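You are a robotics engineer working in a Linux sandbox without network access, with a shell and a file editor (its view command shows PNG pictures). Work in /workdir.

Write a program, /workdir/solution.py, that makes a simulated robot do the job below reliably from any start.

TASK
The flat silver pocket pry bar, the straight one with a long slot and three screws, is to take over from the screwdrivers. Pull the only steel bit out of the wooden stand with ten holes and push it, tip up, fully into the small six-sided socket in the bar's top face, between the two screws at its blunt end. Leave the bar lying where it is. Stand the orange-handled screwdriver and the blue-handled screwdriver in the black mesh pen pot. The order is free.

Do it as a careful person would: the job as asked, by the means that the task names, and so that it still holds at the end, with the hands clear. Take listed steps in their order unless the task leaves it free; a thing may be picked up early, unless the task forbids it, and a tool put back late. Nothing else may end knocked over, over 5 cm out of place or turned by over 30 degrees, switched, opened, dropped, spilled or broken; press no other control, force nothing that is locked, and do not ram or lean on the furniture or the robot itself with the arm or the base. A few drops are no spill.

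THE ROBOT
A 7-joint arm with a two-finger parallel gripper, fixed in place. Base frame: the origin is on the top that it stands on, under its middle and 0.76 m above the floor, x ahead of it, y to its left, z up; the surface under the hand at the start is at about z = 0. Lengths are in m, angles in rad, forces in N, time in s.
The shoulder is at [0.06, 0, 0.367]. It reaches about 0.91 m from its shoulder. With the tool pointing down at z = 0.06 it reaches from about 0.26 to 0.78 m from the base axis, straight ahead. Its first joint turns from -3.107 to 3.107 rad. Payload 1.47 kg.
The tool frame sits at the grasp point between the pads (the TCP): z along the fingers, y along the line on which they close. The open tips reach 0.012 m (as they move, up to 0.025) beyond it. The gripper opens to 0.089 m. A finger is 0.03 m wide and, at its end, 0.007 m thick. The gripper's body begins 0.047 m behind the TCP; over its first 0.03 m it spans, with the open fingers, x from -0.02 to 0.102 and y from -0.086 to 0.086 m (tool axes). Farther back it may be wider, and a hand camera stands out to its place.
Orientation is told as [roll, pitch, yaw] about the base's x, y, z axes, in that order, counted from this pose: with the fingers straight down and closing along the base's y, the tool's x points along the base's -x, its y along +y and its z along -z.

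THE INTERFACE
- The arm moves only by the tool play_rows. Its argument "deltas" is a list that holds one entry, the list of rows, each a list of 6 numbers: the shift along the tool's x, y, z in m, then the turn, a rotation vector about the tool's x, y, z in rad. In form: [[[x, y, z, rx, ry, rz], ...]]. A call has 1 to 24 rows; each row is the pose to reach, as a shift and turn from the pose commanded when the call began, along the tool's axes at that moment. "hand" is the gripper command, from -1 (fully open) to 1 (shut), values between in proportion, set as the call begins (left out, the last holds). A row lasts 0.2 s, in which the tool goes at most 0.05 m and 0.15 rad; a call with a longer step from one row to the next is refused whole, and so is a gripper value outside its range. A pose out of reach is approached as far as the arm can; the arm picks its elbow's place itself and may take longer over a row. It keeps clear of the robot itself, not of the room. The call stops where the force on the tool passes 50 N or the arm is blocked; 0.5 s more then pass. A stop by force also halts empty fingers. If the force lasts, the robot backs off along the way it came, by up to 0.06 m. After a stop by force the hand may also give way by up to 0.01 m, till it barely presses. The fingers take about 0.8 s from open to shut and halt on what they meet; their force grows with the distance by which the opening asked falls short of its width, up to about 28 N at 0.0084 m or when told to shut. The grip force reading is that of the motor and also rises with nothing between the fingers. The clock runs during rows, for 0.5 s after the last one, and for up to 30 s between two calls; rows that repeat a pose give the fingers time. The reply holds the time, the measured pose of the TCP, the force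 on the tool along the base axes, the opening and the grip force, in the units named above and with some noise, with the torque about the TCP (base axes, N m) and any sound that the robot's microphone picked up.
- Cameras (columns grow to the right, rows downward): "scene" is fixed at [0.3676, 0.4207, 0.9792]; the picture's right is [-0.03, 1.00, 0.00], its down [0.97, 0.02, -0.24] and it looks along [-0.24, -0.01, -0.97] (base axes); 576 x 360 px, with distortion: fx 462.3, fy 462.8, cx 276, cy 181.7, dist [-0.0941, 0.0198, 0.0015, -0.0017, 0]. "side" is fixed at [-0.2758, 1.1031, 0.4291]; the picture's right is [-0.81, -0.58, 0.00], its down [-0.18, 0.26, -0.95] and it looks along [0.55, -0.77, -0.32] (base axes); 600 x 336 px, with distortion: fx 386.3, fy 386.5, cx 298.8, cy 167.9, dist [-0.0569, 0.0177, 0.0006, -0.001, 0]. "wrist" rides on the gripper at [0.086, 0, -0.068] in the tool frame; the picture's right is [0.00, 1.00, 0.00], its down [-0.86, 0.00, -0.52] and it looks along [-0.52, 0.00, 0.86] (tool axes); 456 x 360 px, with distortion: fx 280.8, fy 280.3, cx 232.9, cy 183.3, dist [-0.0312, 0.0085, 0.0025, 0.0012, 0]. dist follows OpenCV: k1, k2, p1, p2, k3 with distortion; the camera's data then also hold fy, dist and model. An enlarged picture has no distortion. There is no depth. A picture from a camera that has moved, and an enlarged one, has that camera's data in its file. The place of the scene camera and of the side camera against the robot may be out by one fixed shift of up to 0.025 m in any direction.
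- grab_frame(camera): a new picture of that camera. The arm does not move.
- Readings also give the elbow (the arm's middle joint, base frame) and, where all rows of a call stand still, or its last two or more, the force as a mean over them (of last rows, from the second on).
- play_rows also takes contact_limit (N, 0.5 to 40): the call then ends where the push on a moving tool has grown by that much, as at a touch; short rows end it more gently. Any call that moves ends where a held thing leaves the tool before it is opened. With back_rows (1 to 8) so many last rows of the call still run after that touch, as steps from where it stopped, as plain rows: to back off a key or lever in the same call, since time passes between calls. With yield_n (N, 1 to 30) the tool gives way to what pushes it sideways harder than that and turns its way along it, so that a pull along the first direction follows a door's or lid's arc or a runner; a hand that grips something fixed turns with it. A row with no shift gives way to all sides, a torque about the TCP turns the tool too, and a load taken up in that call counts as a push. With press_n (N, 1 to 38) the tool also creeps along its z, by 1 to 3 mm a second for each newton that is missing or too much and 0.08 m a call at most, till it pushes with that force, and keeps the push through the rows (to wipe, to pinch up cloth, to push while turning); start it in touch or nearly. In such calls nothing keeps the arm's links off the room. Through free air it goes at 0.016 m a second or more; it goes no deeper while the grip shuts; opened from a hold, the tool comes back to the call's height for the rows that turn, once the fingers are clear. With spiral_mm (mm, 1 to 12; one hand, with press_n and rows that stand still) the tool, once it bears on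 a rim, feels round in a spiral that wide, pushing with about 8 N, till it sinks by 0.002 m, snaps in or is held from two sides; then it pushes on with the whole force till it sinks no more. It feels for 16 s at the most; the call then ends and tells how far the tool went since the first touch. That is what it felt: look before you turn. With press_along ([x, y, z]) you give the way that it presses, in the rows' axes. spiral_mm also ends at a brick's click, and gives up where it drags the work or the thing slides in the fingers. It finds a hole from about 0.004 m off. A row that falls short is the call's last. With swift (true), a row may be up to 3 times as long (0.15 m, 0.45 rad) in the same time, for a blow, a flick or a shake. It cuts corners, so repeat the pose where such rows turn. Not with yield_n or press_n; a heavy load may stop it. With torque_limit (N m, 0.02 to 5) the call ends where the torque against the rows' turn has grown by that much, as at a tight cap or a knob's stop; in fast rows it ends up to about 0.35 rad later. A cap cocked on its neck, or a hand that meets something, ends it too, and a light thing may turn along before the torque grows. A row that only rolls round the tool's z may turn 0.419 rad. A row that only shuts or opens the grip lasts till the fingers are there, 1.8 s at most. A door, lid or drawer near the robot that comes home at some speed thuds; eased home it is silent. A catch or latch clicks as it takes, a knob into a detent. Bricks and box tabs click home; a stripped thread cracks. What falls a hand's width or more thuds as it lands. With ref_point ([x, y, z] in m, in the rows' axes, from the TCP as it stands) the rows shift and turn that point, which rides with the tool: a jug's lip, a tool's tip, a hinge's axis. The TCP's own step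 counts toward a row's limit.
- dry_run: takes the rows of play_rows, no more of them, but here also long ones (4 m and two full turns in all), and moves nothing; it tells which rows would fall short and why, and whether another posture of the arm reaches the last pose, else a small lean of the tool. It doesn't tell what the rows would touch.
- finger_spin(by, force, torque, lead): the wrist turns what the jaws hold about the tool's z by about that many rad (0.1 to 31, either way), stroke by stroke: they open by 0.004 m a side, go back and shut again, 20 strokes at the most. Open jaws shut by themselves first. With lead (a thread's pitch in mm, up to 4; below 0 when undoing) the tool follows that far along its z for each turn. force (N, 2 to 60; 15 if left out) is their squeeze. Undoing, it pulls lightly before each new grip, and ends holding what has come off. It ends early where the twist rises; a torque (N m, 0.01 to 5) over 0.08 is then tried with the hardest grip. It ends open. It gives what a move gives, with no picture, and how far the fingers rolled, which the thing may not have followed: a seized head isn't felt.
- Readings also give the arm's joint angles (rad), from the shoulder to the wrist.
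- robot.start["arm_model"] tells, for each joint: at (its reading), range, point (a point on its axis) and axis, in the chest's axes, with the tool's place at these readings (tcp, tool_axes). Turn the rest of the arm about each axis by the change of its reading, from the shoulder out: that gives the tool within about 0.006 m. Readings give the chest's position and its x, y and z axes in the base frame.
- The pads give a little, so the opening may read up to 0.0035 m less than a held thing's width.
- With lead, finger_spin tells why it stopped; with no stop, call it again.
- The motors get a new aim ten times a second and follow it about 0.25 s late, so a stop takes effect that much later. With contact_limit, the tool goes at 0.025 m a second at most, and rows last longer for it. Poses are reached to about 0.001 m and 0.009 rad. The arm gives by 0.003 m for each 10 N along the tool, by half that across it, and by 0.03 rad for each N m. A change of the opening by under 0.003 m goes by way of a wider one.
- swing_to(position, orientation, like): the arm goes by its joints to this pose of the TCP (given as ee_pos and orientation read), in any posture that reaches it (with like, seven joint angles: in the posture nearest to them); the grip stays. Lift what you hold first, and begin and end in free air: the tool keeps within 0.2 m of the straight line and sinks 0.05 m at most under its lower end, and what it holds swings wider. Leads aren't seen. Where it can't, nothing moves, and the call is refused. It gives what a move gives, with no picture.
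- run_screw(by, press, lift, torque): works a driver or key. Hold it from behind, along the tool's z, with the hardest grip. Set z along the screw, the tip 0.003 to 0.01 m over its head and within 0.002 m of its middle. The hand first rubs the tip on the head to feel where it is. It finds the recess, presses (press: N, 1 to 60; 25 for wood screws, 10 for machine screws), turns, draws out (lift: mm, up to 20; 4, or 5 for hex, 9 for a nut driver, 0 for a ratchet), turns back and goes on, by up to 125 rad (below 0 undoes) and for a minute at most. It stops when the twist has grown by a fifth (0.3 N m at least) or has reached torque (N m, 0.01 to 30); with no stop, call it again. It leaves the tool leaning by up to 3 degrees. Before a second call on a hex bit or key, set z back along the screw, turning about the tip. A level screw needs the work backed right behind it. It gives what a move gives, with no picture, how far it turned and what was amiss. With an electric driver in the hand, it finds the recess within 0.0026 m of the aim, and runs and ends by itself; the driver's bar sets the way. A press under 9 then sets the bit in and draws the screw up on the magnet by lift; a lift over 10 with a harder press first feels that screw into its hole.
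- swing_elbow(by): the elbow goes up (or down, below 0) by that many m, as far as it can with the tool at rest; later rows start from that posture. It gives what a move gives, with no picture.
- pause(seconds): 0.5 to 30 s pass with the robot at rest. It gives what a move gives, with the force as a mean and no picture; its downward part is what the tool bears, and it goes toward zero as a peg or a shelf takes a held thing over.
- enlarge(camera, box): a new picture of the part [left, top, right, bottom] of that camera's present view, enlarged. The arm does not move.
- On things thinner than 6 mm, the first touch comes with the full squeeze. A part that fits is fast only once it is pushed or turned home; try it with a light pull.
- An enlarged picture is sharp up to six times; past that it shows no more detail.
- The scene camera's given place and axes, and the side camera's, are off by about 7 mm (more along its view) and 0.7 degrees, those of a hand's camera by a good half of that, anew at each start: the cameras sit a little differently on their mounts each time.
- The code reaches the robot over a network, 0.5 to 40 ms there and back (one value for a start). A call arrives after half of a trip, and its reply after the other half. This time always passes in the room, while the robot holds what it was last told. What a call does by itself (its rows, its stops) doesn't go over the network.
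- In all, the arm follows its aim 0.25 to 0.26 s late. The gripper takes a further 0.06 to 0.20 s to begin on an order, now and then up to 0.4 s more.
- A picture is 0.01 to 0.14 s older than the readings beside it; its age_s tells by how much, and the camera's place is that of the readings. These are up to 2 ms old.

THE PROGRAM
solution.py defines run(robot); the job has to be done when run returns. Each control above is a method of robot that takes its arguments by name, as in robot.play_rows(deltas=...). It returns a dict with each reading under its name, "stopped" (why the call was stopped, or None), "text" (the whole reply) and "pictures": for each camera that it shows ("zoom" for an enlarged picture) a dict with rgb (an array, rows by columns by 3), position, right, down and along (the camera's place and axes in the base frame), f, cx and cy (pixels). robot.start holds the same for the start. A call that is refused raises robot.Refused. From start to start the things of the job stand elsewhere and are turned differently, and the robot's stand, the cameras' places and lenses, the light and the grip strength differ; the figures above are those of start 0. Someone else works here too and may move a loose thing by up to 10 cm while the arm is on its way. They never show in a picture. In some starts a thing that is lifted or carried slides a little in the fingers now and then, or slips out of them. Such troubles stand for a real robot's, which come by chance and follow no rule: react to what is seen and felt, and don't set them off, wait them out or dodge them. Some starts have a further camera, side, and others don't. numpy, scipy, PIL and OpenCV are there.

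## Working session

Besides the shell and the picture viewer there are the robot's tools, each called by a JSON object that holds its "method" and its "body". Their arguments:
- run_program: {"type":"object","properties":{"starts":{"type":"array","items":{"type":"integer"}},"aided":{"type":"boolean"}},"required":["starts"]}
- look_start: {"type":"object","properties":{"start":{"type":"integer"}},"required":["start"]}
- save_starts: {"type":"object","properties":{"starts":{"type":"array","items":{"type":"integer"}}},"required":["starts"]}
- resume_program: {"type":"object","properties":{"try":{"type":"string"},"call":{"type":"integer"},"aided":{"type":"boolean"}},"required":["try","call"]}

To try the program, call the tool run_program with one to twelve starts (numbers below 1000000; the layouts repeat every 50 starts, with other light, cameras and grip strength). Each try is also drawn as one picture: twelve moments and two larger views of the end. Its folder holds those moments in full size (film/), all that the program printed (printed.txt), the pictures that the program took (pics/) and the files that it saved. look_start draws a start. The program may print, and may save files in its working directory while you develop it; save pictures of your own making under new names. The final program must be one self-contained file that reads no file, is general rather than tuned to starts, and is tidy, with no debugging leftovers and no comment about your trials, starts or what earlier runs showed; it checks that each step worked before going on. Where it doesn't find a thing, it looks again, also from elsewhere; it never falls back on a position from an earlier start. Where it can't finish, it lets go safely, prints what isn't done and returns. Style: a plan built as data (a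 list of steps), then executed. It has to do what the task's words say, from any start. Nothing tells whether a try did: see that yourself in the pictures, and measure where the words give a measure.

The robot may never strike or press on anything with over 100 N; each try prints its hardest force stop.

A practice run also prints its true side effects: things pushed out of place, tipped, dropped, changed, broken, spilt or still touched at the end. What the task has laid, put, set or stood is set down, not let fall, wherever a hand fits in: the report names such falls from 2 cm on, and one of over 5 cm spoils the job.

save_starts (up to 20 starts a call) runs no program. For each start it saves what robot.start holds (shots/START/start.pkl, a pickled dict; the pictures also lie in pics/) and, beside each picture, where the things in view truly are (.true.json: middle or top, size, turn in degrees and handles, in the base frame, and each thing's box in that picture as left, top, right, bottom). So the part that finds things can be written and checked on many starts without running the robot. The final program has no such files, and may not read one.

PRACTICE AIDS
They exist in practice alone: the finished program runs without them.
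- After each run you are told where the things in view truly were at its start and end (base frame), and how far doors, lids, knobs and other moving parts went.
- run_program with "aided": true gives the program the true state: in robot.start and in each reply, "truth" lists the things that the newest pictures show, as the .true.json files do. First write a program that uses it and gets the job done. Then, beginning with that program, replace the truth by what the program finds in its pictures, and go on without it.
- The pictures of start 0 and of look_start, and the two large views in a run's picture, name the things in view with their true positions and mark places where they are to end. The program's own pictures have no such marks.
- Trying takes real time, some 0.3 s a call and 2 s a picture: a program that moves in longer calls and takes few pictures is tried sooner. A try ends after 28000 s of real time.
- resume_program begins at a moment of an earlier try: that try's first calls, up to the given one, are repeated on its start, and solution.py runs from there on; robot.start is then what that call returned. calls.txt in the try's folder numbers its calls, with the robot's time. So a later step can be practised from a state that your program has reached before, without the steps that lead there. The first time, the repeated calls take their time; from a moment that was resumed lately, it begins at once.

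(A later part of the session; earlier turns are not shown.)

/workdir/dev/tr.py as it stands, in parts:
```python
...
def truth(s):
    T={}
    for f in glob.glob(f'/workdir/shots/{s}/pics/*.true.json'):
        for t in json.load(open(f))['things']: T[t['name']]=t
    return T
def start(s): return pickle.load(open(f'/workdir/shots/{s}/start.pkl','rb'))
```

```bash
cd /workdir; cat src/20_arm.py; cat dev/ex6.py; cat dev/tr.py dev/m.py
```

```text
class Arm:
    """The robot's controls, in terms of tool poses in the base frame."""

    def __init__(self, robot):
        self.robot = robot
        self.model = Kinematics(robot.start)
        self.note(robot.start)

    def note(self, reply):
        self.reply = reply
        self.pose = pose(reply["ee_pos"], Rotation.from_euler("xyz", reply["orientation"]).as_matrix() @ TOOL_DOWN)
        self.joints = np.array(reply["joint angles"])
        self.opening = reply["opening"]

    def play(self, rows, **options):
        self.note(self.robot.play_rows(deltas=[np.asarray(rows, float).tolist()], **options))

    def offset(self, target):
        relative = np.linalg.inv(self.pose) @ target
        return np.r_[relative[:3, 3], Rotation.from_matrix(relative[:3, :3]).as_rotvec()]

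    def move(self, target, step=0.02, **options):
        """Straight to a pose, by rows of at most `step`; tells whether the move was stopped."""
        for _ in range(8):
            whole = self.offset(target)
            count = int(max(np.linalg.norm(whole[:3]) / step, np.linalg.norm(whole[3:]) / 0.1)) + 1
            self.play([whole * (i + 1) / count for i in range(min(count, 24))], **options)
            if self.reply["stopped"] or count <= 24:
                break
        return bool(self.reply["stopped"])

    def reach(self, target, step=0.02, **options):
        """A move that has to arrive."""
        self.move(target, step, **options)
        if np.linalg.norm(self.offset(target)[:3]) > 0.005:
            raise Snag("a move ended short: %s" % (self.reply["stopped"] or "out of reach"))

    def touch(self, target, step=0.001, force=2.5):
        """Feel toward a pose; tells whether something was touched."""
        return self.move(target, step, contact_limit=force)

    def aim(self, point, goal, within, tries=10):
        """Bring a point that rides with the tool over a goal; the joints move in small steps, so this may take a few tries."""
        for _ in range(tries):
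            miss = (goal - carry(self.pose, point)) * [1, 1, 0]
            if np.linalg.norm(miss) < within:
                return
            self.play([np.r_[miss @ self.pose[:3, :3], 0, 0, 0]])

    def rise(self, by, step=0.02):
        self.move(shifted(self.pose, by * UP), step)

    def grip(self, width):
        self.play(np.zeros((3, 6)), hand=float(np.clip(1 - 2 * width / FULL_OPEN, -1, 1)))
        if width > 0 and abs(self.opening - width) > 0.004 or width <= 0:
            self.play(np.zeros((3, 6)))

    def rest(self, seconds=0.5):
        """Stand still; gives the mean force on the tool."""
        self.note(self.robot.pause(seconds=seconds))
        return np.array(self.reply.get("mean force", self.reply["wrist_force"]))

    def can_follow(self, poses):
        reply = self.robot.dry_run(deltas=[[self.offset(T).tolist() for T in poses]])
        return "would fall short" not in reply["text"]

    def swing(self, joints):
        """By the joints to a posture, in pieces short enough to keep the tool near a straight line."""
        start = self.joints
        pieces = int(np.abs((joints - start) * [1, 1, 1, 1, 0.7, 0.7, 0.3]).max() / 0.9) + 1
        for i in range(pieces):
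            q = start + (joints - start) * (i + 1) / pieces
            T = self.model.forward(q[None])[0][0]
            angles = Rotation.from_matrix(T[:3, :3] @ TOOL_DOWN).as_euler("xyz")
            self.note(self.robot.swing_to(position=T[:3, 3].tolist(), orientation=angles.tolist(), like=q.tolist()))
            if self.reply["stopped"]:
                raise Snag("a swing was stopped: %s" % self.reply["stopped"])


def balls(points, radius):
    points = np.atleast_2d(points)
    return np.c_[points, np.broadcast_to(radius, len(points))]


def placed(T, spheres):
    return np.c_[carry(T, spheres[:, :3]), spheres[:, 3]]


def ring(radius, z, count):
    return heading(np.linspace(0, 2 * np.pi, count, endpoint=False)) * radius + z * UP


def driver_radius(x):
    return np.interp(x, *DRIVER_PROFILE.T)


def hand_balls(opening):
    """The hand as spheres in the tool frame: (fingers, everything behind them)."""
    y = opening / 2
    fingers = [(x, s * (y + r), z, r) for s in (-1, 1) for x in (-0.011, 0, 0.011)
               for z, r in ((0.021, 0.004), (0.01, 0.005), (-0.003, 0.006), (-0.016, 0.007))]
    body = [(0, s * out, z, r) for s in (-1, 1)
            for out, z, r in ((y + 0.016, -0.03, 0.017), (0.7 * y + 0.032, -0.055, 0.02), (0.025, -0.075, 0.026),
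                              (0.015, -0.115, 0.038))]
    body += [(0, 0, -0.16, 0.045), (0, 0, -0.22, 0.05), (0.086, 0, -0.072, 0.026), (0.06, 0, -0.115, 0.02)]
    return np.array(fingers), np.array(body)


_along = np.linspace(-0.078, 0.083, 15)
DRIVER_BALLS = balls(np.outer(_along, [1, 0, 0]), driver_radius(_along))
BULK = {
    "stand": np.vstack([balls(STAND_HOLES * [1.05, 1.1, 1] - 0.008 * UP, 0.014), balls(STAND_HOLES + 0.011 * UP, 0.005)]),
    "bar": np.vstack([balls([(x, 0, -0.005) for x in np.linspace(-0.07, 0.07, 13)], 0.009), balls(SOCKET + 0.013 * UP, 0.006)]),
    "pot": balls(np.vstack([ring(POT_RADIUS - 0.002, z, 28) for z in (-0.002, -0.025, -0.05)]), 0.002),
    "orange": DRIVER_BALLS,
    "blue": DRIVER_BALLS,
}
MOUNT = np.vstack([
    balls([(x, y, 0.05) for x in np.linspace(-0.09, 0.09, 5) for y in np.linspace(-0.09, 0.17, 6)], 0.06),
    balls([(-0.105, 0.17, z) for z in np.arange(0.1, 0.95, 0.05)], 0.045),
    balls([(0.06, 0.0, z) for z in (0.15, 0.22, 0.29, 0.36)], 0.075),
])


class Planner:
    """Chooses among hand paths by reach and clearance, and takes the arm to their starts."""

    def __init__(self, arm, things):
        self.arm, self.things = arm, things
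        self.load = np.zeros((0, 4))    # what the hand holds, as spheres in the tool frame

    def obstacles(self, without=()):
        return np.vstack([MOUNT] + [placed(T, BULK[name]) for name, T in self.things.items() if name not in without])

    def clearance(self, q, opening, without=(), floor=None):
        """Least gap to the known things for each posture. All but the fingers also keep above the table's clutter."""
        T, points, _ = self.arm.model.forward(q)
        fingers, body = hand_balls(opening)
        front = np.vstack([fingers, self.load])
        forearm = [points[:, 3] + (points[:, 5] - points[:, 3]) * t for t in (0.4, 0.7, 1.0)]
        centres = np.concatenate([carry(T, front[:, :3]), carry(T, body[:, :3]), np.stack(forearm, 1)], 1)
        radii = np.r_[front[:, 3], body[:, 3], [0.05] * 3]
        lowest = np.r_[[-1.0 if floor is None else floor] * len(front), [0.025] * len(body), [0.09] * 3]
        gaps = centres[..., 2] - radii - lowest
        others = self.obstacles(without)
        for i in range(len(radii)):
            gaps[:, i] = np.minimum(gaps[:, i], (cdist(centres[:, i], others[:, :3]) - others[:, 3]).min(1) - radii[i])
        return gaps.min(1)

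    def rank(self, paths, costs, opening, without=(), margin=0.003, comfort=0.02):
        """(index, first posture) of the paths that can be followed, best first."""
        paths, costs = np.array(paths), np.array(costs, float)
        alive = np.arange(len(paths))
        gap, strain = np.full(len(paths), comfort), np.zeros(len(paths))
        q = first = None
        for k in range(paths.shape[1]):
            if not len(alive):
                return []
            before = q
            q, good = self.arm.model.solve(paths[alive, k], q, 30 if q is None else 10)
            first = q if first is None else first
            for posture in [q] if before is None else [q, (q + before) / 2]:
                gap[alive] = np.minimum(gap[alive], self.clearance(posture, opening, without))
            awkward = (np.maximum(0.8 - q[:, 3], 0) + np.maximum(q[:, 3] - 2.7, 0) + np.maximum(np.abs(q[:, 6]) - 2.7, 0)
                       + np.maximum(np.abs(q[:, 5] - 0.9) - 0.9, 0) + 0.2 * np.abs(q[:, 2]) + 0.1 * np.abs(q[:, 4]))
            strain[alive] = np.maximum(strain[alive], awkward)
            good &= gap[alive] > margin
            alive, q = alive[good], q[good]
        total = (costs[alive] + 1.5 * strain[alive] + 2 * (1 - gap[alive] / comfort)
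                 + 0.06 * np.linalg.norm(first[alive] - self.arm.joints, axis=1))
        return [(alive[i], first[alive[i]]) for i in np.argsort(total)]

    def route(self, goal):
        """Postures on the way to a goal: direct if that is clear, else with the arm lifted about its shoulder."""
        start, opening = self.arm.joints, self.arm.opening
        lift = np.array([0, -1.0, 0, 0, 0, 0, 0])
        floor = 0.06 if np.linalg.norm(goal - start) > 0.5 else None
        needed = min(0.02, self.clearance(np.array([start, goal]), opening, floor=floor).min() - 0.002)
        for a, b in sorted(product((0, 0.15, 0.3, 0.5), repeat=2), key=lambda ab: sum(ab) + np.count_nonzero(ab)):
            stops = [start + a * lift] * (a > 0) + [goal + b * lift] * (b > 0) + [goal]
            way = np.vstack([np.linspace(p, q, 16) for p, q in zip([start] + stops, stops)])
            if self.clearance(way, opening, floor=floor).min() > needed:
                return stops
        return None

    def go(self, paths, costs, opening, what, **limits):
        """Take the arm to the start of the best path that can be followed; gives that path's index."""
        for index, q in self.rank(paths, costs, opening, **limits)[:8]:
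            stops = self.route(q)
            if stops is None:
                continue
            try:
                for stop in stops:
                    self.arm.swing(stop)
            except self.arm.robot.Refused:
                continue
            if len(paths[index]) == 1 or self.arm.can_follow(paths[index][1:]):
                return index
        raise Snag("no clear way to %s" % what)

import pickle
def tru(o,T):
    for t in o.get('truth') or []: T[t['name']]=t
def run(robot):
    arm=Arm(robot); T={}; tru(robot.start,T); things={}; P=Planner(arm,things); n=[0]
    s=T['pry bar side socket']; a=np.radians(s['yaw']+92); S=np.array(s['top'])
    bit=S+turn(UP,a)@np.array([-0.136,-0.203,0]); bit[2]=0.035
    pot=T['pen pot']['centre']; things['pot']=pose([pot[0],pot[1],POT_HEIGHT],np.eye(3))
    def shot(name,box=(190,190,276,300)):
        o=robot.enlarge(camera='wrist',box=list(box)); tru(o,T); z=o['pictures']['zoom']
        pickle.dump(dict(pic=z,T=arm.pose,truth=o['truth']),open(name+'.pkl','wb')); cv2.imwrite(name+'.png',z['rgb'][...,::-1])
        b=T.get('size fifteen star bit'); 
        if b: print(name,round(arm.opening*1e3,1),np.round((np.array(b['centre'])-arm.pose[:3,3])@arm.pose[:3,:3]*1000).astype(int).tolist(),b['tilt'],end='; ')
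    arm.grip(0.018)
    yaws=a+np.arange(6)*np.pi/3
    paths=[[upright(bit+[0,0,0.12],y),upright(bit+[0,0,0.04],y),upright(bit+[0,0,0.009],y)] for y in yaws]
    i=P.go(paths,np.zeros(6),0.018,'bit'); y=yaws[i]
    arm.reach(paths[i][1]); shot('a0')
    bit[:2]=T['size fifteen star bit']['centre'][:2]
    arm.reach(upright(bit+[0,0,0.013],y),0.01); arm.aim(np.array([0,0,0.025]),bit,0.0004); arm.touch(shifted(arm.pose,-0.008*UP)); arm.rise(0.0006); arm.grip(0); arm.rest(); shot('b0',(180,205,286,289))
    box=(180,205,286,289)
    arm.rise(0.02,0.004); shot('b1',box)
    arm.rise(0.06); shot('b2',box)
    for k in range(2):
        if arm.opening<0.003: break
        arm.move(upright([S[0],S[1],0.125],y),0.015); shot('c%d'%(2*k),box)
        arm.move(upright([bit[0],bit[1],0.125],y),0.015); shot('c%d'%(2*k+1),box)
    shot('d',(0,0,456,360))
import json,glob,pickle,numpy as np
def truth(s):
    T={}
    for f in glob.glob(f'/workdir/shots/{s}/pics/*.true.json'):
        for t in json.load(open(f))['things']: T[t['name']]=t
    return T
def start(s): return pickle.load(open(f'/workdir/shots/{s}/start.pkl','rb'))
import sys,cv2,numpy as np
# m.py out cols scale files...
out,cols,sc=sys.argv[1],int(sys.argv[2]),float(sys.argv[3])
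ims=[]
for f in sys.argv[4:]:
    im=cv2.imread(f); im=cv2.resize(im,(int(456*sc),int(360*sc)),interpolation=cv2.INTER_AREA if sc<1 else cv2.INTER_CUBIC)
    cv2.putText(im,'/'.join(f.split('/')[-2:])[-28:-4],(3,12),0,0.4,(0,255,0),1); ims.append(im)
while len(ims)%cols: ims.append(np.zeros_like(ims[0]))
cv2.imwrite(out,np.vstack([np.hstack(ims[i:i+cols]) for i in range(0,len(ims),cols)]))
```

View /workdir/start0/pics/000_scene.png

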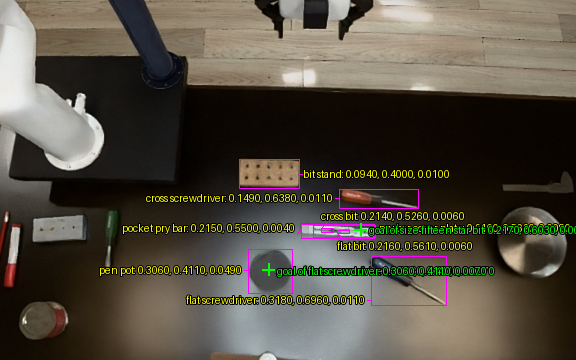

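```bash
cd /workdir; cat dev/base.py; python3 - <<'E'
import sys; sys.path.insert(0,'dev')
from tr import *
s=start(0); print(s.keys()); 
for k,p in s['pictures'].items(): print(k,{a:(b if a!='rgb' else b.shape) for a,b in p.items()})
for n,t in truth(0).items(): print(t)
E
ls runs/006_start0 runs/004_start0 runs/005_start0 runs/003_start0
```

```text
import numpy as np, cv2, pickle, time
from scipy.spatial.transform import Rotation as Rot
R0=np.diag([-1.,1.,-1.])
def rotz(a): return Rot.from_euler('z',a).as_matrix()
def down(yaw,pitch=0.0):
    return rotz(yaw)@Rot.from_euler('y',pitch).as_matrix()@R0
class Arm:
    def __init__(s,robot):
        s.r=robot; s.truth={}; s.n=0; s.take(robot.start)
    def take(s,o):
        s.o=o
        if 'ee_pos' in o:
            s.p=np.array(o['ee_pos'],float); s.R=Rot.from_euler('xyz',o['orientation']).as_matrix()@R0
            s.last=o
        for t in (o.get('truth') or []):
            if isinstance(t,dict): s.truth[t['name']]=t
        return o
    def rows(s,p,R,step=0.04,turn=0.12,n=None):
        d=s.R.T@(np.asarray(p)-s.p); w=Rot.from_matrix(s.R.T@R).as_rotvec()
        n=n or max(1,int(np.ceil(max(np.linalg.norm(d)/step,np.linalg.norm(w)/turn))))
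        return [list(map(float,np.r_[d,w]*(i+1)/n)) for i in range(n)]
    def go(s,p,R=None,step=0.04,turn=0.12,**k):
        R=s.R if R is None else R
        while True:
            rows=s.rows(p,R,step,turn)
            o=s.take(s.r.play_rows(deltas=[rows[:24]],**k))
            if len(rows)<=24 or o['stopped']: return o
    def hand(s,h,n=1): return s.take(s.r.play_rows(deltas=[[[0.]*6]*n],hand=h))
    def save(s,name,pic):
        pickle.dump(dict(pic=pic,p=s.p,R=s.R),open(name+'.pkl','wb'))
        cv2.imwrite(name+'.png',pic['rgb'][...,::-1])
def proj(c,P):
    d=np.asarray(P)-c['position']; z=d@c['along']
    return np.array([c['cx']+c['f']*(d@c['right'])/z,c['cy']+c['f']*(d@c['down'])/z])
def zoom(a,P,hw,name,cam='wrist'):
    if cam=='wrist':
        c=dict(position=a.p+a.R@np.array([0.086,0,-0.068]),right=a.R[:,1],down=a.R@np.array([-0.8567,0,-0.5158]),along=a.R@np.array([-0.5158,0,0.8567]),f=280.8,cx=232.9,cy=183.3); W,H=456,360
    else:
        c=a.r.start['pictures'][cam]; H,W=c['rgb'].shape[:2]
    u,v=proj(c,P); hh=hw*H/W
    u=np.clip(u,hw,W-hw); v=np.clip(v,hh,H-hh)
    o=a.take(a.r.enlarge(camera=cam,box=[int(u-hw),int(v-hh),int(u+hw),int(v+hh)])); z=o['pictures']['zoom']; a.save(name,z); return z
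def brief(o): return ' | '.join(l for l in o['text'].split('\n') if not l.startswith(('chest','elbow','joint')))
dict_keys(['stopped', 'text', 'clock', 'ee_pos', 'orientation', 'wrist_force', 'wrist_torque', 'opening', 'gripper_force', 'joint angles', 'elbow', 'chest position', 'chest axes', 'pictures', 'arm_model'])
scene {'position': array([0.3676, 0.4207, 0.9792]), 'right': array([-0.0254,  0.9997,  0.    ]), 'down': array([ 0.9697,  0.0247, -0.243 ]), 'along': array([-0.243 , -0.0062, -0.97  ]), 'f': 462.3, 'cx': 276.0, 'cy': 181.7, 'fy': 462.8, 'dist': array([-0.0941,  0.0198,  0.0015, -0.0017,  0.    ]), 'model': 'radial', 'age_s': 0.048, 'rgb': (360, 576, 3)}
wrist {'position': array([-0.1456,  0.4701,  0.4065]), 'right': array([3.0e-04, 1.0e+00, 1.2e-03]), 'down': array([ 8.565e-01, -8.000e-04,  5.161e-01]), 'along': array([ 0.5161,  0.001 , -0.8565]), 'f': 280.8, 'cx': 232.9, 'cy': 183.3, 'fy': 280.3, 'dist': array([-0.0312,  0.0085,  0.0025,  0.0012,  0.    ]), 'model': 'radial', 'age_s': 0.04, 'rgb': (360, 456, 3)}
side {'position': array([-0.2758,  1.1031,  0.4291]), 'right': array([-0.8117, -0.584 ,  0.    ]), 'down': array([-0.1843,  0.2562, -0.9489]), 'along': array([ 0.5542, -0.7703, -0.3156]), 'f': 386.3, 'cx': 298.8, 'cy': 167.9, 'fy': 386.5, 'dist': array([-0.0569,  0.0177,  0.0006, -0.001 ,  0.    ]), 'model': 'radial', 'age_s': 0.054, 'rgb': (336, 600, 3)}
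{'name': 'size fifteen star bit', 'centre': [0.081, 0.4, 0.023], 'size': [0.025, 0.007, 0.006], 'yaw': 0.0, 'tilt': 90, 'foot_top_z': [0.01, 0.035]}
{'name': 'pry bar side socket', 'top': [0.217, 0.603, 0.003], 'size': [0.007, 0.007], 'yaw': -92.0}
{'name': 'cross screwdriver', 'centre': [0.149, 0.638, 0.011], 'size': [0.172, 0.026, 0.023], 'yaw': 81.0, 'tilt': 0, 'foot_top_z': [0.0, 0.023], 'box': [339, 189, 418, 208]}
{'name': 'pen pot', 'centre': [0.306, 0.411, 0.049], 'size': [0.08, 0.08, 0.098], 'yaw': 83.0, 'tilt': 0, 'foot_top_z': [0.0, 0.098], 'box': [248, 249, 292, 293]}
{'name': 'flat screwdriver', 'centre': [0.318, 0.696, 0.011], 'size': [0.172, 0.026, 0.023], 'yaw': 60.0, 'tilt': 0, 'foot_top_z': [0.0, 0.023], 'box': [371, 256, 446, 305]}
{'name': 'bit stand', 'centre': [0.094, 0.4, 0.01], 'size': [0.128, 0.056, 0.019], 'yaw': -90.0, 'tilt': 0, 'foot_top_z': [0.0, 0.019], 'box': [239, 159, 299, 188]}
{'name': 'cross bit', 'centre': [0.214, 0.526, 0.006], 'size': [0.025, 0.007, 0.006], 'yaw': -92.0, 'tilt': 0, 'foot_top_z': [0.003, 0.009], 'box': [321, 228, 333, 232]}
{'name': 'pry bar cover plate', 'centre': [0.216, 0.562, 0.008], 'size': [0.132, 0.018, 0.002], 'yaw': -92.0, 'tilt': 0, 'foot_top_z': [0.007, 0.01], 'box': [313, 225, 375, 237]}
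{'name': 'pocket pry bar', 'centre': [0.215, 0.55, 0.004], 'size': [0.156, 0.018, 0.007], 'yaw': -92.0, 'tilt': 0, 'foot_top_z': [0.0, 0.007], 'box': [301, 224, 374, 238]}
{'name': 'flat bit', 'centre': [0.216, 0.561, 0.006], 'size': [0.025, 0.007, 0.006], 'yaw': -92.0, 'tilt': 0, 'foot_top_z': [0.003, 0.009], 'box': [337, 230, 349, 233]}
runs/003_start0:
bit.pkl
bit.png
bit_y.pkl
bit_y.png
bit_z.pkl
bit_z.png
calls.txt
cross.pkl
cross.png
cross_y.pkl
cross_y.png
cross_z.pkl
cross_z.png
film
film.png
flat.pkl
flat.png
pics
printed.txt
sock.pkl
sock.png
sock2.pkl
sock2.png
sock2_y.pkl
sock2_y.png
sock2_z.pkl
sock2_z.png
sock_y.pkl
sock_y.png
sock_z.pkl
sock_z.png
solution.py

runs/004_start0:
bit0.pkl
bit0.png
bit1.pkl
bit1.png
bit2.pkl
bit2.png
bit3.pkl
bit3.png
bit4.pkl
bit4.png
bit5.pkl
bit5.png
bit6.pkl
bit6.png
bit7.pkl
bit7.png
bit8.pkl
bit8.png
calls.txt
closed.pkl
closed.png
film
film.png
pics
pot_scene.pkl
pot_scene.png
pot_scene2.pkl
pot_scene2.png
pot_w0.pkl
pot_w0.png
pot_w1.pkl
pot_w1.png
pot_w2.pkl
pot_w2.png
pot_w3.pkl
pot_w3.png
printed.txt
solution.py

runs/005_start0:
calls.txt
cros0.pkl
cros0.png
cros1.pkl
cros1.png
cros2.pkl
cros2.png
cros3.pkl
cros3.png
cros4.pkl
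cros4.png
end_scene.pkl
end_scene.png
end_side.pkl
end_side.png
film
film.png
flat0.pkl
flat0.png
flat1.pkl
flat1.png
flat2.pkl
flat2.png
flat3.pkl
flat3.png
flat4.pkl
flat4.png
pics
printed.txt
solution.py

runs/006_start0:
bar_top.pkl
bar_top.png
calls.txt
cross_top.pkl
cross_top.png
film
film.png
in0.pkl
in0.png
in1.pkl
in1.png
in2.pkl
in2.png
pics
printed.txt
solution.py
stand_top.pkl
stand_top.png
```

```bash
cd /workdir; python3 dev/m.py dev/v.png 4 0.8 runs/003_start0/{bit,bit_z,sock,sock_z,sock2_z,cross,flat}.png runs/006_start0/{bar_top,stand_top,cross_top,in0}.png runs/004_start0/{pot_w0,pot_w1,pot_scene,bit4,bit8}.png; python3 - <<'E'
import cv2,numpy as np,pickle
ims=[]
for s in range(0,12):
    ims.append(pickle.load(open(f'/workdir/shots/{s}/start.pkl','rb'))['pictures']['scene']['rgb'][...,::-1])
cv2.imwrite('/workdir/dev/v2.png',np.vstack([np.hstack(ims[i:i+3]) for i in range(0,12,3)]))
E
```

```text
(no output)
```

View /workdir/dev/v.png

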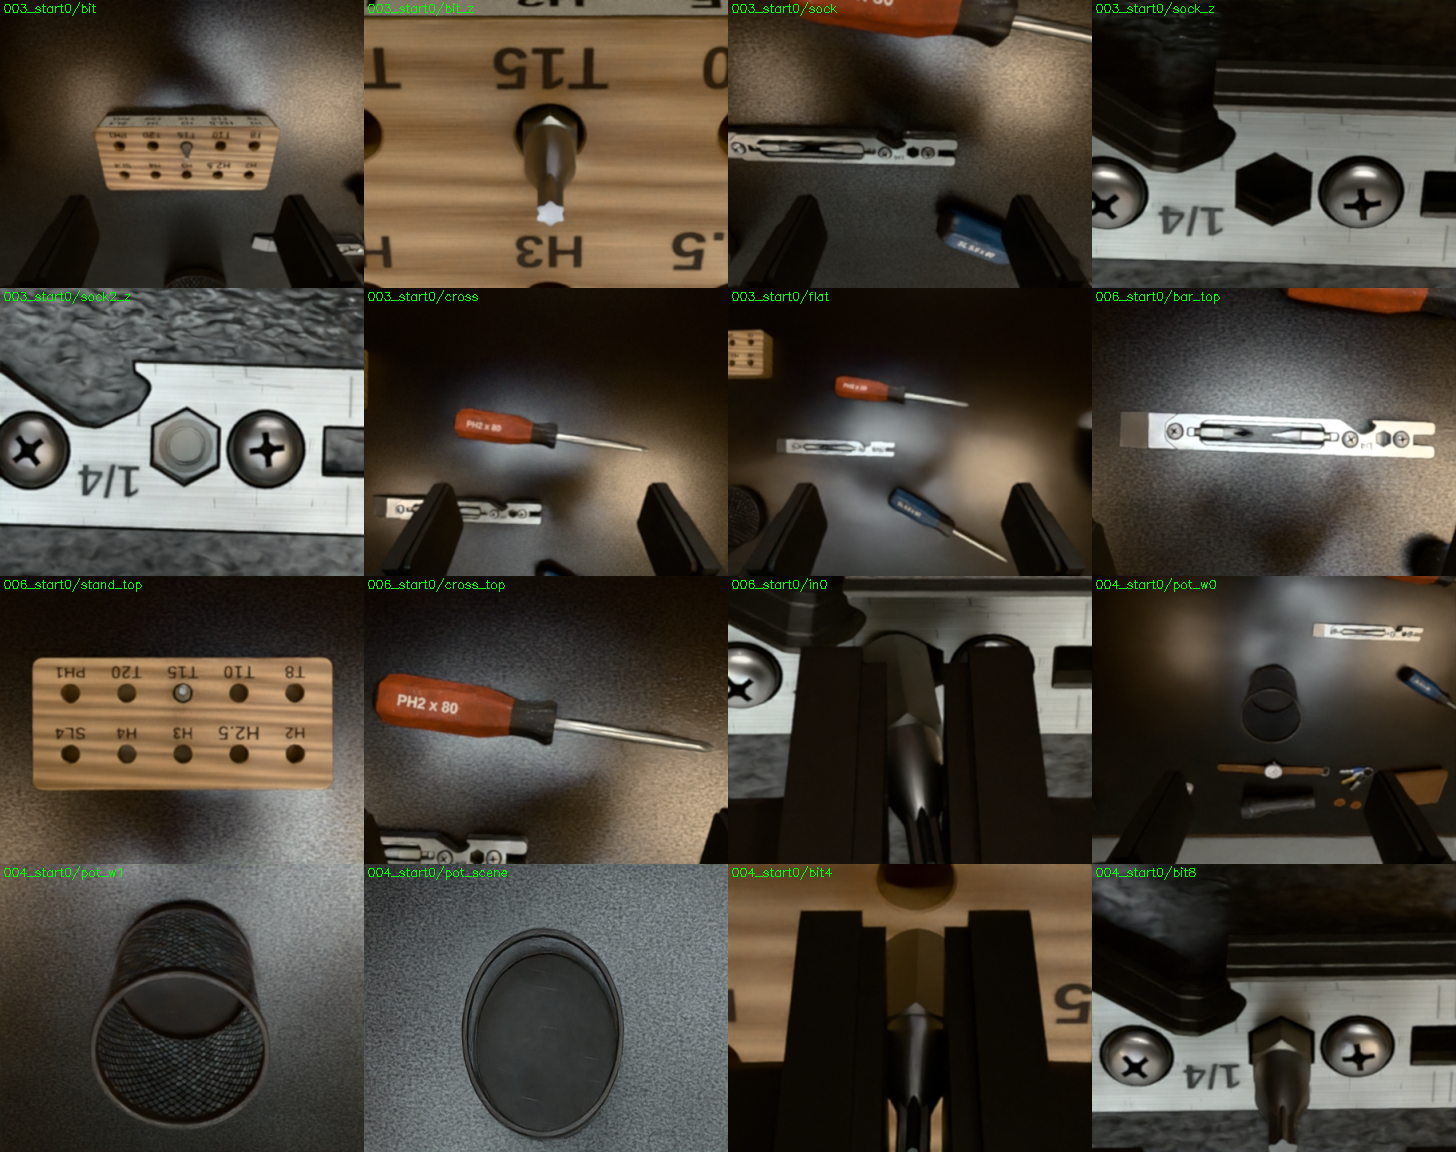

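View /workdir/dev/v2.png

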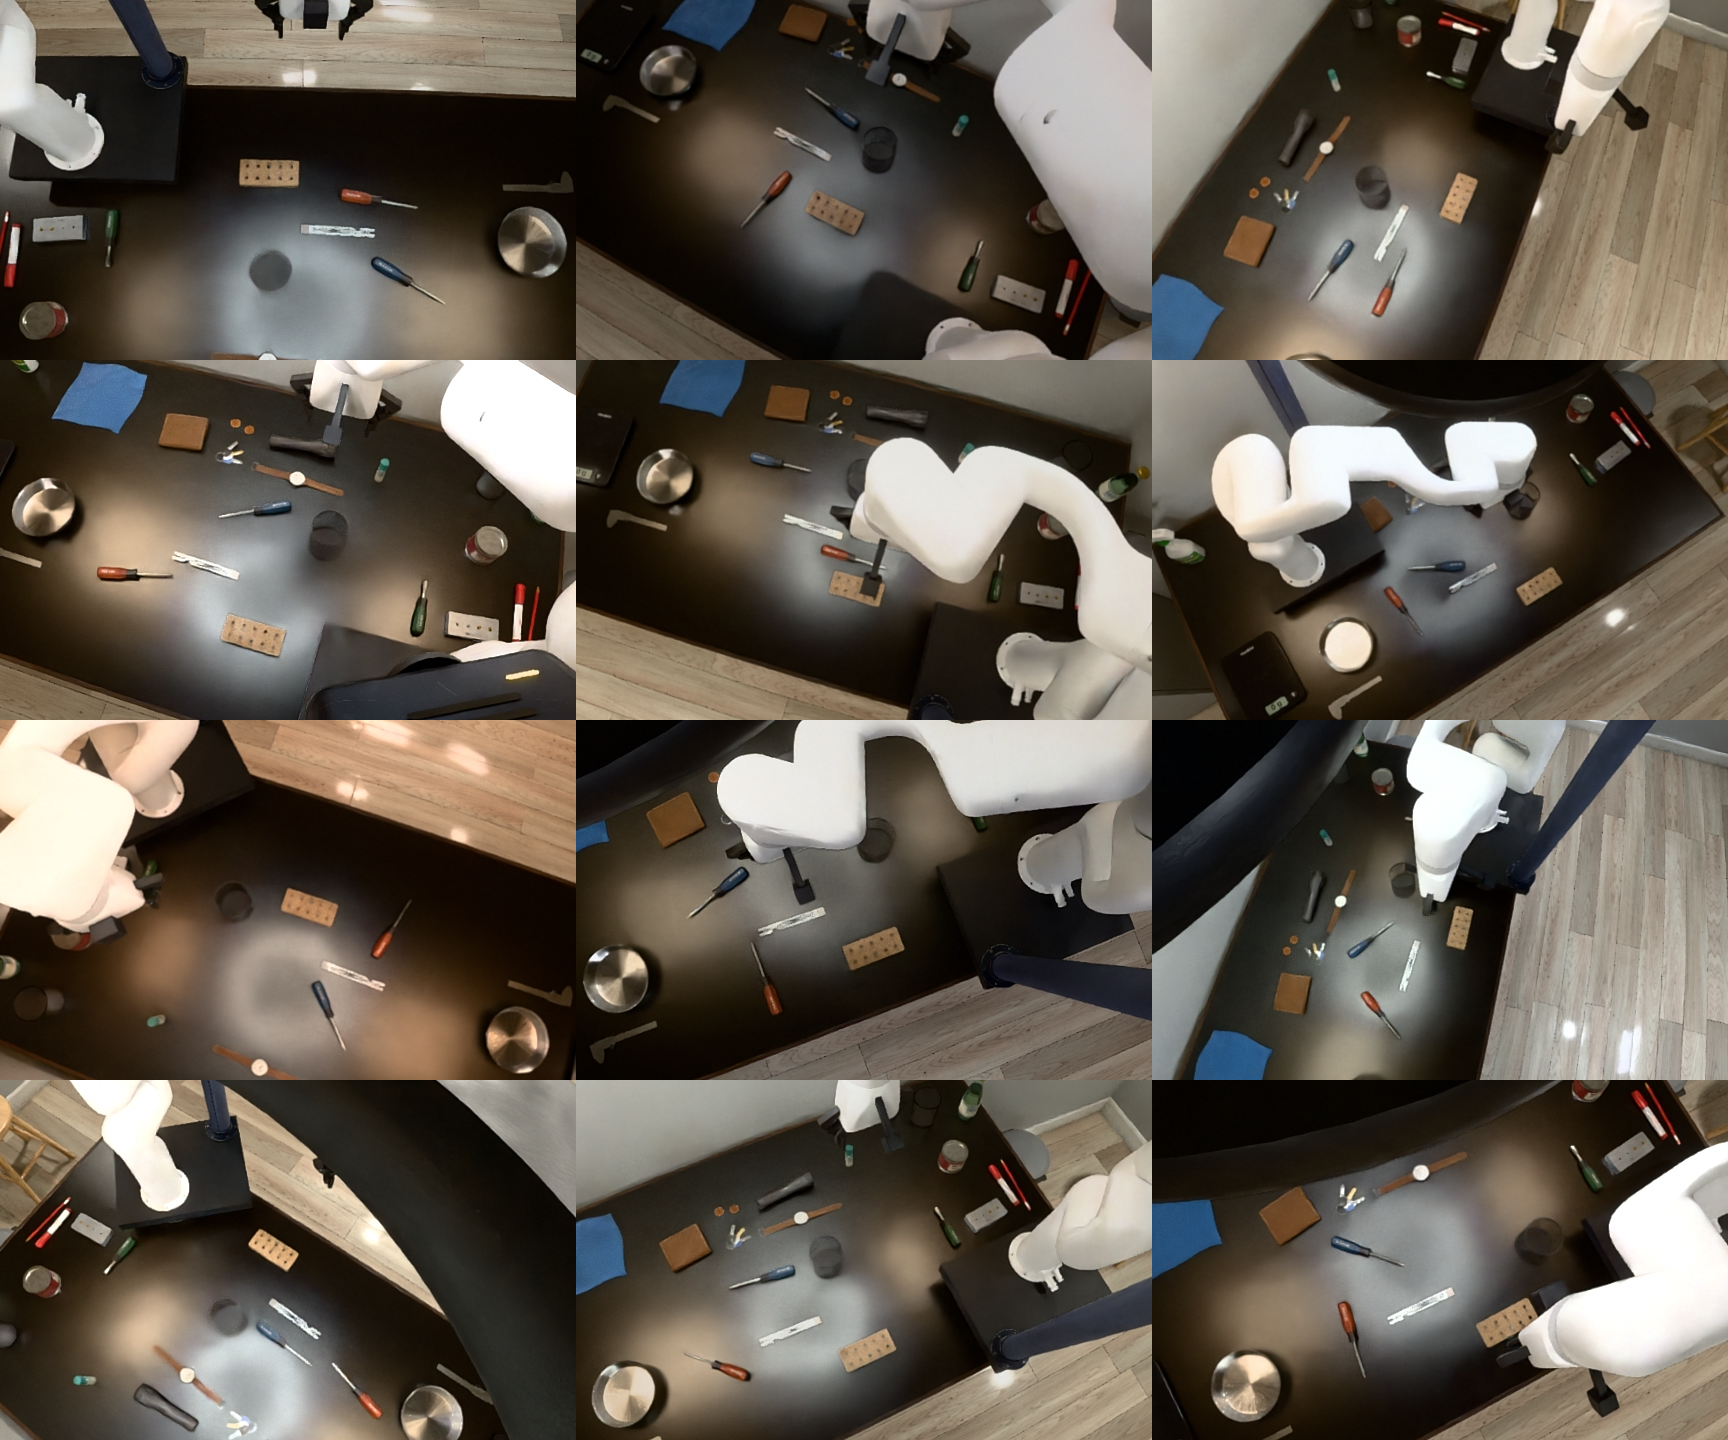

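```bash
cd /workdir; for d in runs/008* runs/009*; do echo $d; head -c 600 $d/printed.txt; echo; done; python3 dev/m.py dev/v.png 5 0.7 runs/008_start0/{a0,b0,b1,b2,c0}.png runs/008_start2/{a0,b0,b1,b2,c0}.png runs/009_start4/{a0,b0,b1,b2,c0}.png runs/009_start9/{a0,b0,b1,b2,c0}.png runs/008_start1/d.png runs/008_start3/d.png runs/009_start5/d.png runs/009_start8/d.png runs/009_start7/d.png
```

```text
runs/008_start0
a0 t=4.8 open 0.0178 in hand [ 0.  0. 52.] [0.01, 0.035] 90 None
b0 t=13.3 open 0.0056 in hand [-0. -0. 22.] [0.01, 0.036] 90 None
b1 t=15.0 open 0.0056 in hand [-0.  0. 23.] [0.03, 0.055] 90 None
b2 t=16.4 open 0.0056 in hand [-0.  0. 22.] [0.09, 0.115] 90 None
c0 t=20.4 open 0.0056 in hand [-0.  0. 22.] [0.09, 0.116] 90 None
c1 t=24.3 open 0.0056 in hand [-0. -0. 23.] [0.089, 0.115] 90 None
c2 t=28.3 open 0.0056 in hand [-1. -0. 22.] [0.09, 0.116] 90 None
c3 t=32.2 open 0.0056 in hand [-0. -0. 23.] [0.09, 0.115] 90 None
c4 t=36.2 open 0.0056 in hand [ 0.  0. 23.] [0.09, 0.115] 90 None
c5 t=4
runs/008_start1
a0 t=5.0 open 0.0175 in hand [-0. -0. 54.] [0.01, 0.035] 90 None
b0 t=14.0 open 0.0056 in hand [ 0. -0. 22.] [0.01, 0.035] 90 None
b1 t=15.6 open 0.0056 in hand [ 0.  0. 22.] [0.03, 0.055] 90 None
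b2 t=16.9 open 0.0061 in hand [-1.  1. 73.] [0.038, 0.065] 78 None
c0 t=18.1 open 0.0 in hand [ 13. -22.  73.] [0.038, 0.065] 78 stopped in row 4: the held thing left the tool; the commanded pose is now the measured one
c1 t=19.1 open 0.0 in hand [-4.  1. 73.] [0.038, 0.065] 78 None
d t=19.1 open 0.0 in hand [ 32.  33. 121.] [0.0, 0.006] 180 None
END {'name': 'size fifteen star bit', 'centre': [0.17,
runs/008_start2
a0 t=4.9 open 0.0179 in hand [-2.  1. 53.] [0.01, 0.035] 90 None
b0 t=13.3 open 0.0059 in hand [ 0.  0. 21.] [0.01, 0.035] 90 None
b1 t=15.1 open 0.0059 in hand [ 0. -0. 21.] [0.03, 0.055] 90 None
b2 t=16.2 open 0.0059 in hand [ 0. -0. 21.] [0.089, 0.115] 90 None
c0 t=20.2 open 0.0059 in hand [-0. -0. 21.] [0.092, 0.118] 90 None
c1 t=24.2 open 0.0059 in hand [-0. -0. 22.] [0.091, 0.117] 90 None
c2 t=28.1 open 0.0059 in hand [-0.  0. 21.] [0.089, 0.115] 90 None
c3 t=32.1 open 0.0059 in hand [ 1. -0. 21.] [0.091, 0.117] 90 None
c4 t=36.1 open 0.0059 in hand [-0.  0. 22.] [0.09, 0.116] 90 None
c5
runs/008_start3
a0 t=5.8 open 0.0178 in hand [-1. -2. 51.] [0.01, 0.035] 90 None
b0 t=14.8 open 0.0054 in hand [ 1. -0. 22.] [0.01, 0.035] 90 None
b1 t=16.4 open 0.0054 in hand [ 1. -0. 23.] [0.029, 0.055] 90 None
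b2 t=17.7 open 0.0001 in hand [ 1.  1. 84.] [0.029, 0.055] 90 None
d t=17.7 open 0.0001 in hand [-12.  12. 104.] [0.019, 0.025] 180 None
END {'name': 'size fifteen star bit', 'centre': [0.068, 0.366, 0.022], 'size': [0.025, 0.007, 0.006], 'yaw': 80.0, 'tilt': 180, 'foot_top_z': [0.019, 0.025]}

runs/009_start4
a0 17.3 [-1, -1, 51] 90; b0 5.8 [-1, -1, 22] 91; b1 5.8 [-1, 0, 22] 91; b2 5.8 [0, 0, 22] 91; c0 5.8 [-1, 0, 22] 91; c1 5.8 [0, 0, 23] 91; c2 5.8 [-1, 0, 22] 91; c3 5.8 [0, 0, 22] 91; d 5.8 [0, 0, 22] 91; 
runs/009_start5
a0 17.6 [0, 0, 52] 90; b0 5.7 [1, 0, 22] 89; b1 5.7 [0, 0, 23] 89; b2 5.7 [1, 0, 23] 89; c0 0.1 [-24, -11, 122] 0; c1 0.1 [34, -103, 122] 0; d 0.1 [34, -103, 122] 0; 
runs/009_start6
a0 18.1 [-1, 0, 52] 90; b0 5.8 [1, 0, 22] 90; b1 5.8 [2, 0, 23] 90; b2 5.8 [2, 0, 22] 90; c0 5.8 [2, 0, 22] 90; c1 5.8 [2, 0, 22] 90; c2 5.8 [2, 0, 22] 90; c3 5.8 [2, -1, 22] 90; d 5.8 [2, -1, 22] 90; 
runs/009_start7
a0 17.8 [0, -1, 52] 90; b0 5.5 [0, 0, 22] 90; b1 5.5 [0, 1, 23] 90; b2 5.5 [0, 0, 22] 90; c0 5.5 [0, 0, 22] 90; c1 5.5 [-1, 0, 23] 90; c2 5.5 [0, 0, 22] 90; c3 5.5 [0, 0, 22] 90; d 5.5 [0, 0, 22] 90; 
runs/009_start8
a0 17.9 [0, 0, 51] 90; b0 5.7 [0, 0, 22] 91; b1 5.7 [-1, 0, 22] 91; b2 5.7 [0, 0, 22] 91; c0 5.7 [0, 0, 23] 90; c1 5.7 [0, -1, 22] 90; c2 0.2 [33, -26, 121] 60; c3 0.2 [-32, 68, 122] 60; d 0.2 [-32, 68, 122] 60; 
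runs/009_start9
a0 17.9 [-2, 0, 52] 90; b0 6.0 [-1, 0, 22] 90; b1 6.0 [-1, 0, 23] 90; b2 6.0 [-1, 0, 23] 90; c0 6.0 [0, 0, 23] 90; c1 6.0 [-1, 0, 22] 90; c2 5.5 [-1, 0, 23] 90; c3 5.5 [-1, 0, 22] 90; d 5.5 [-1, 0, 22] 90; 
```

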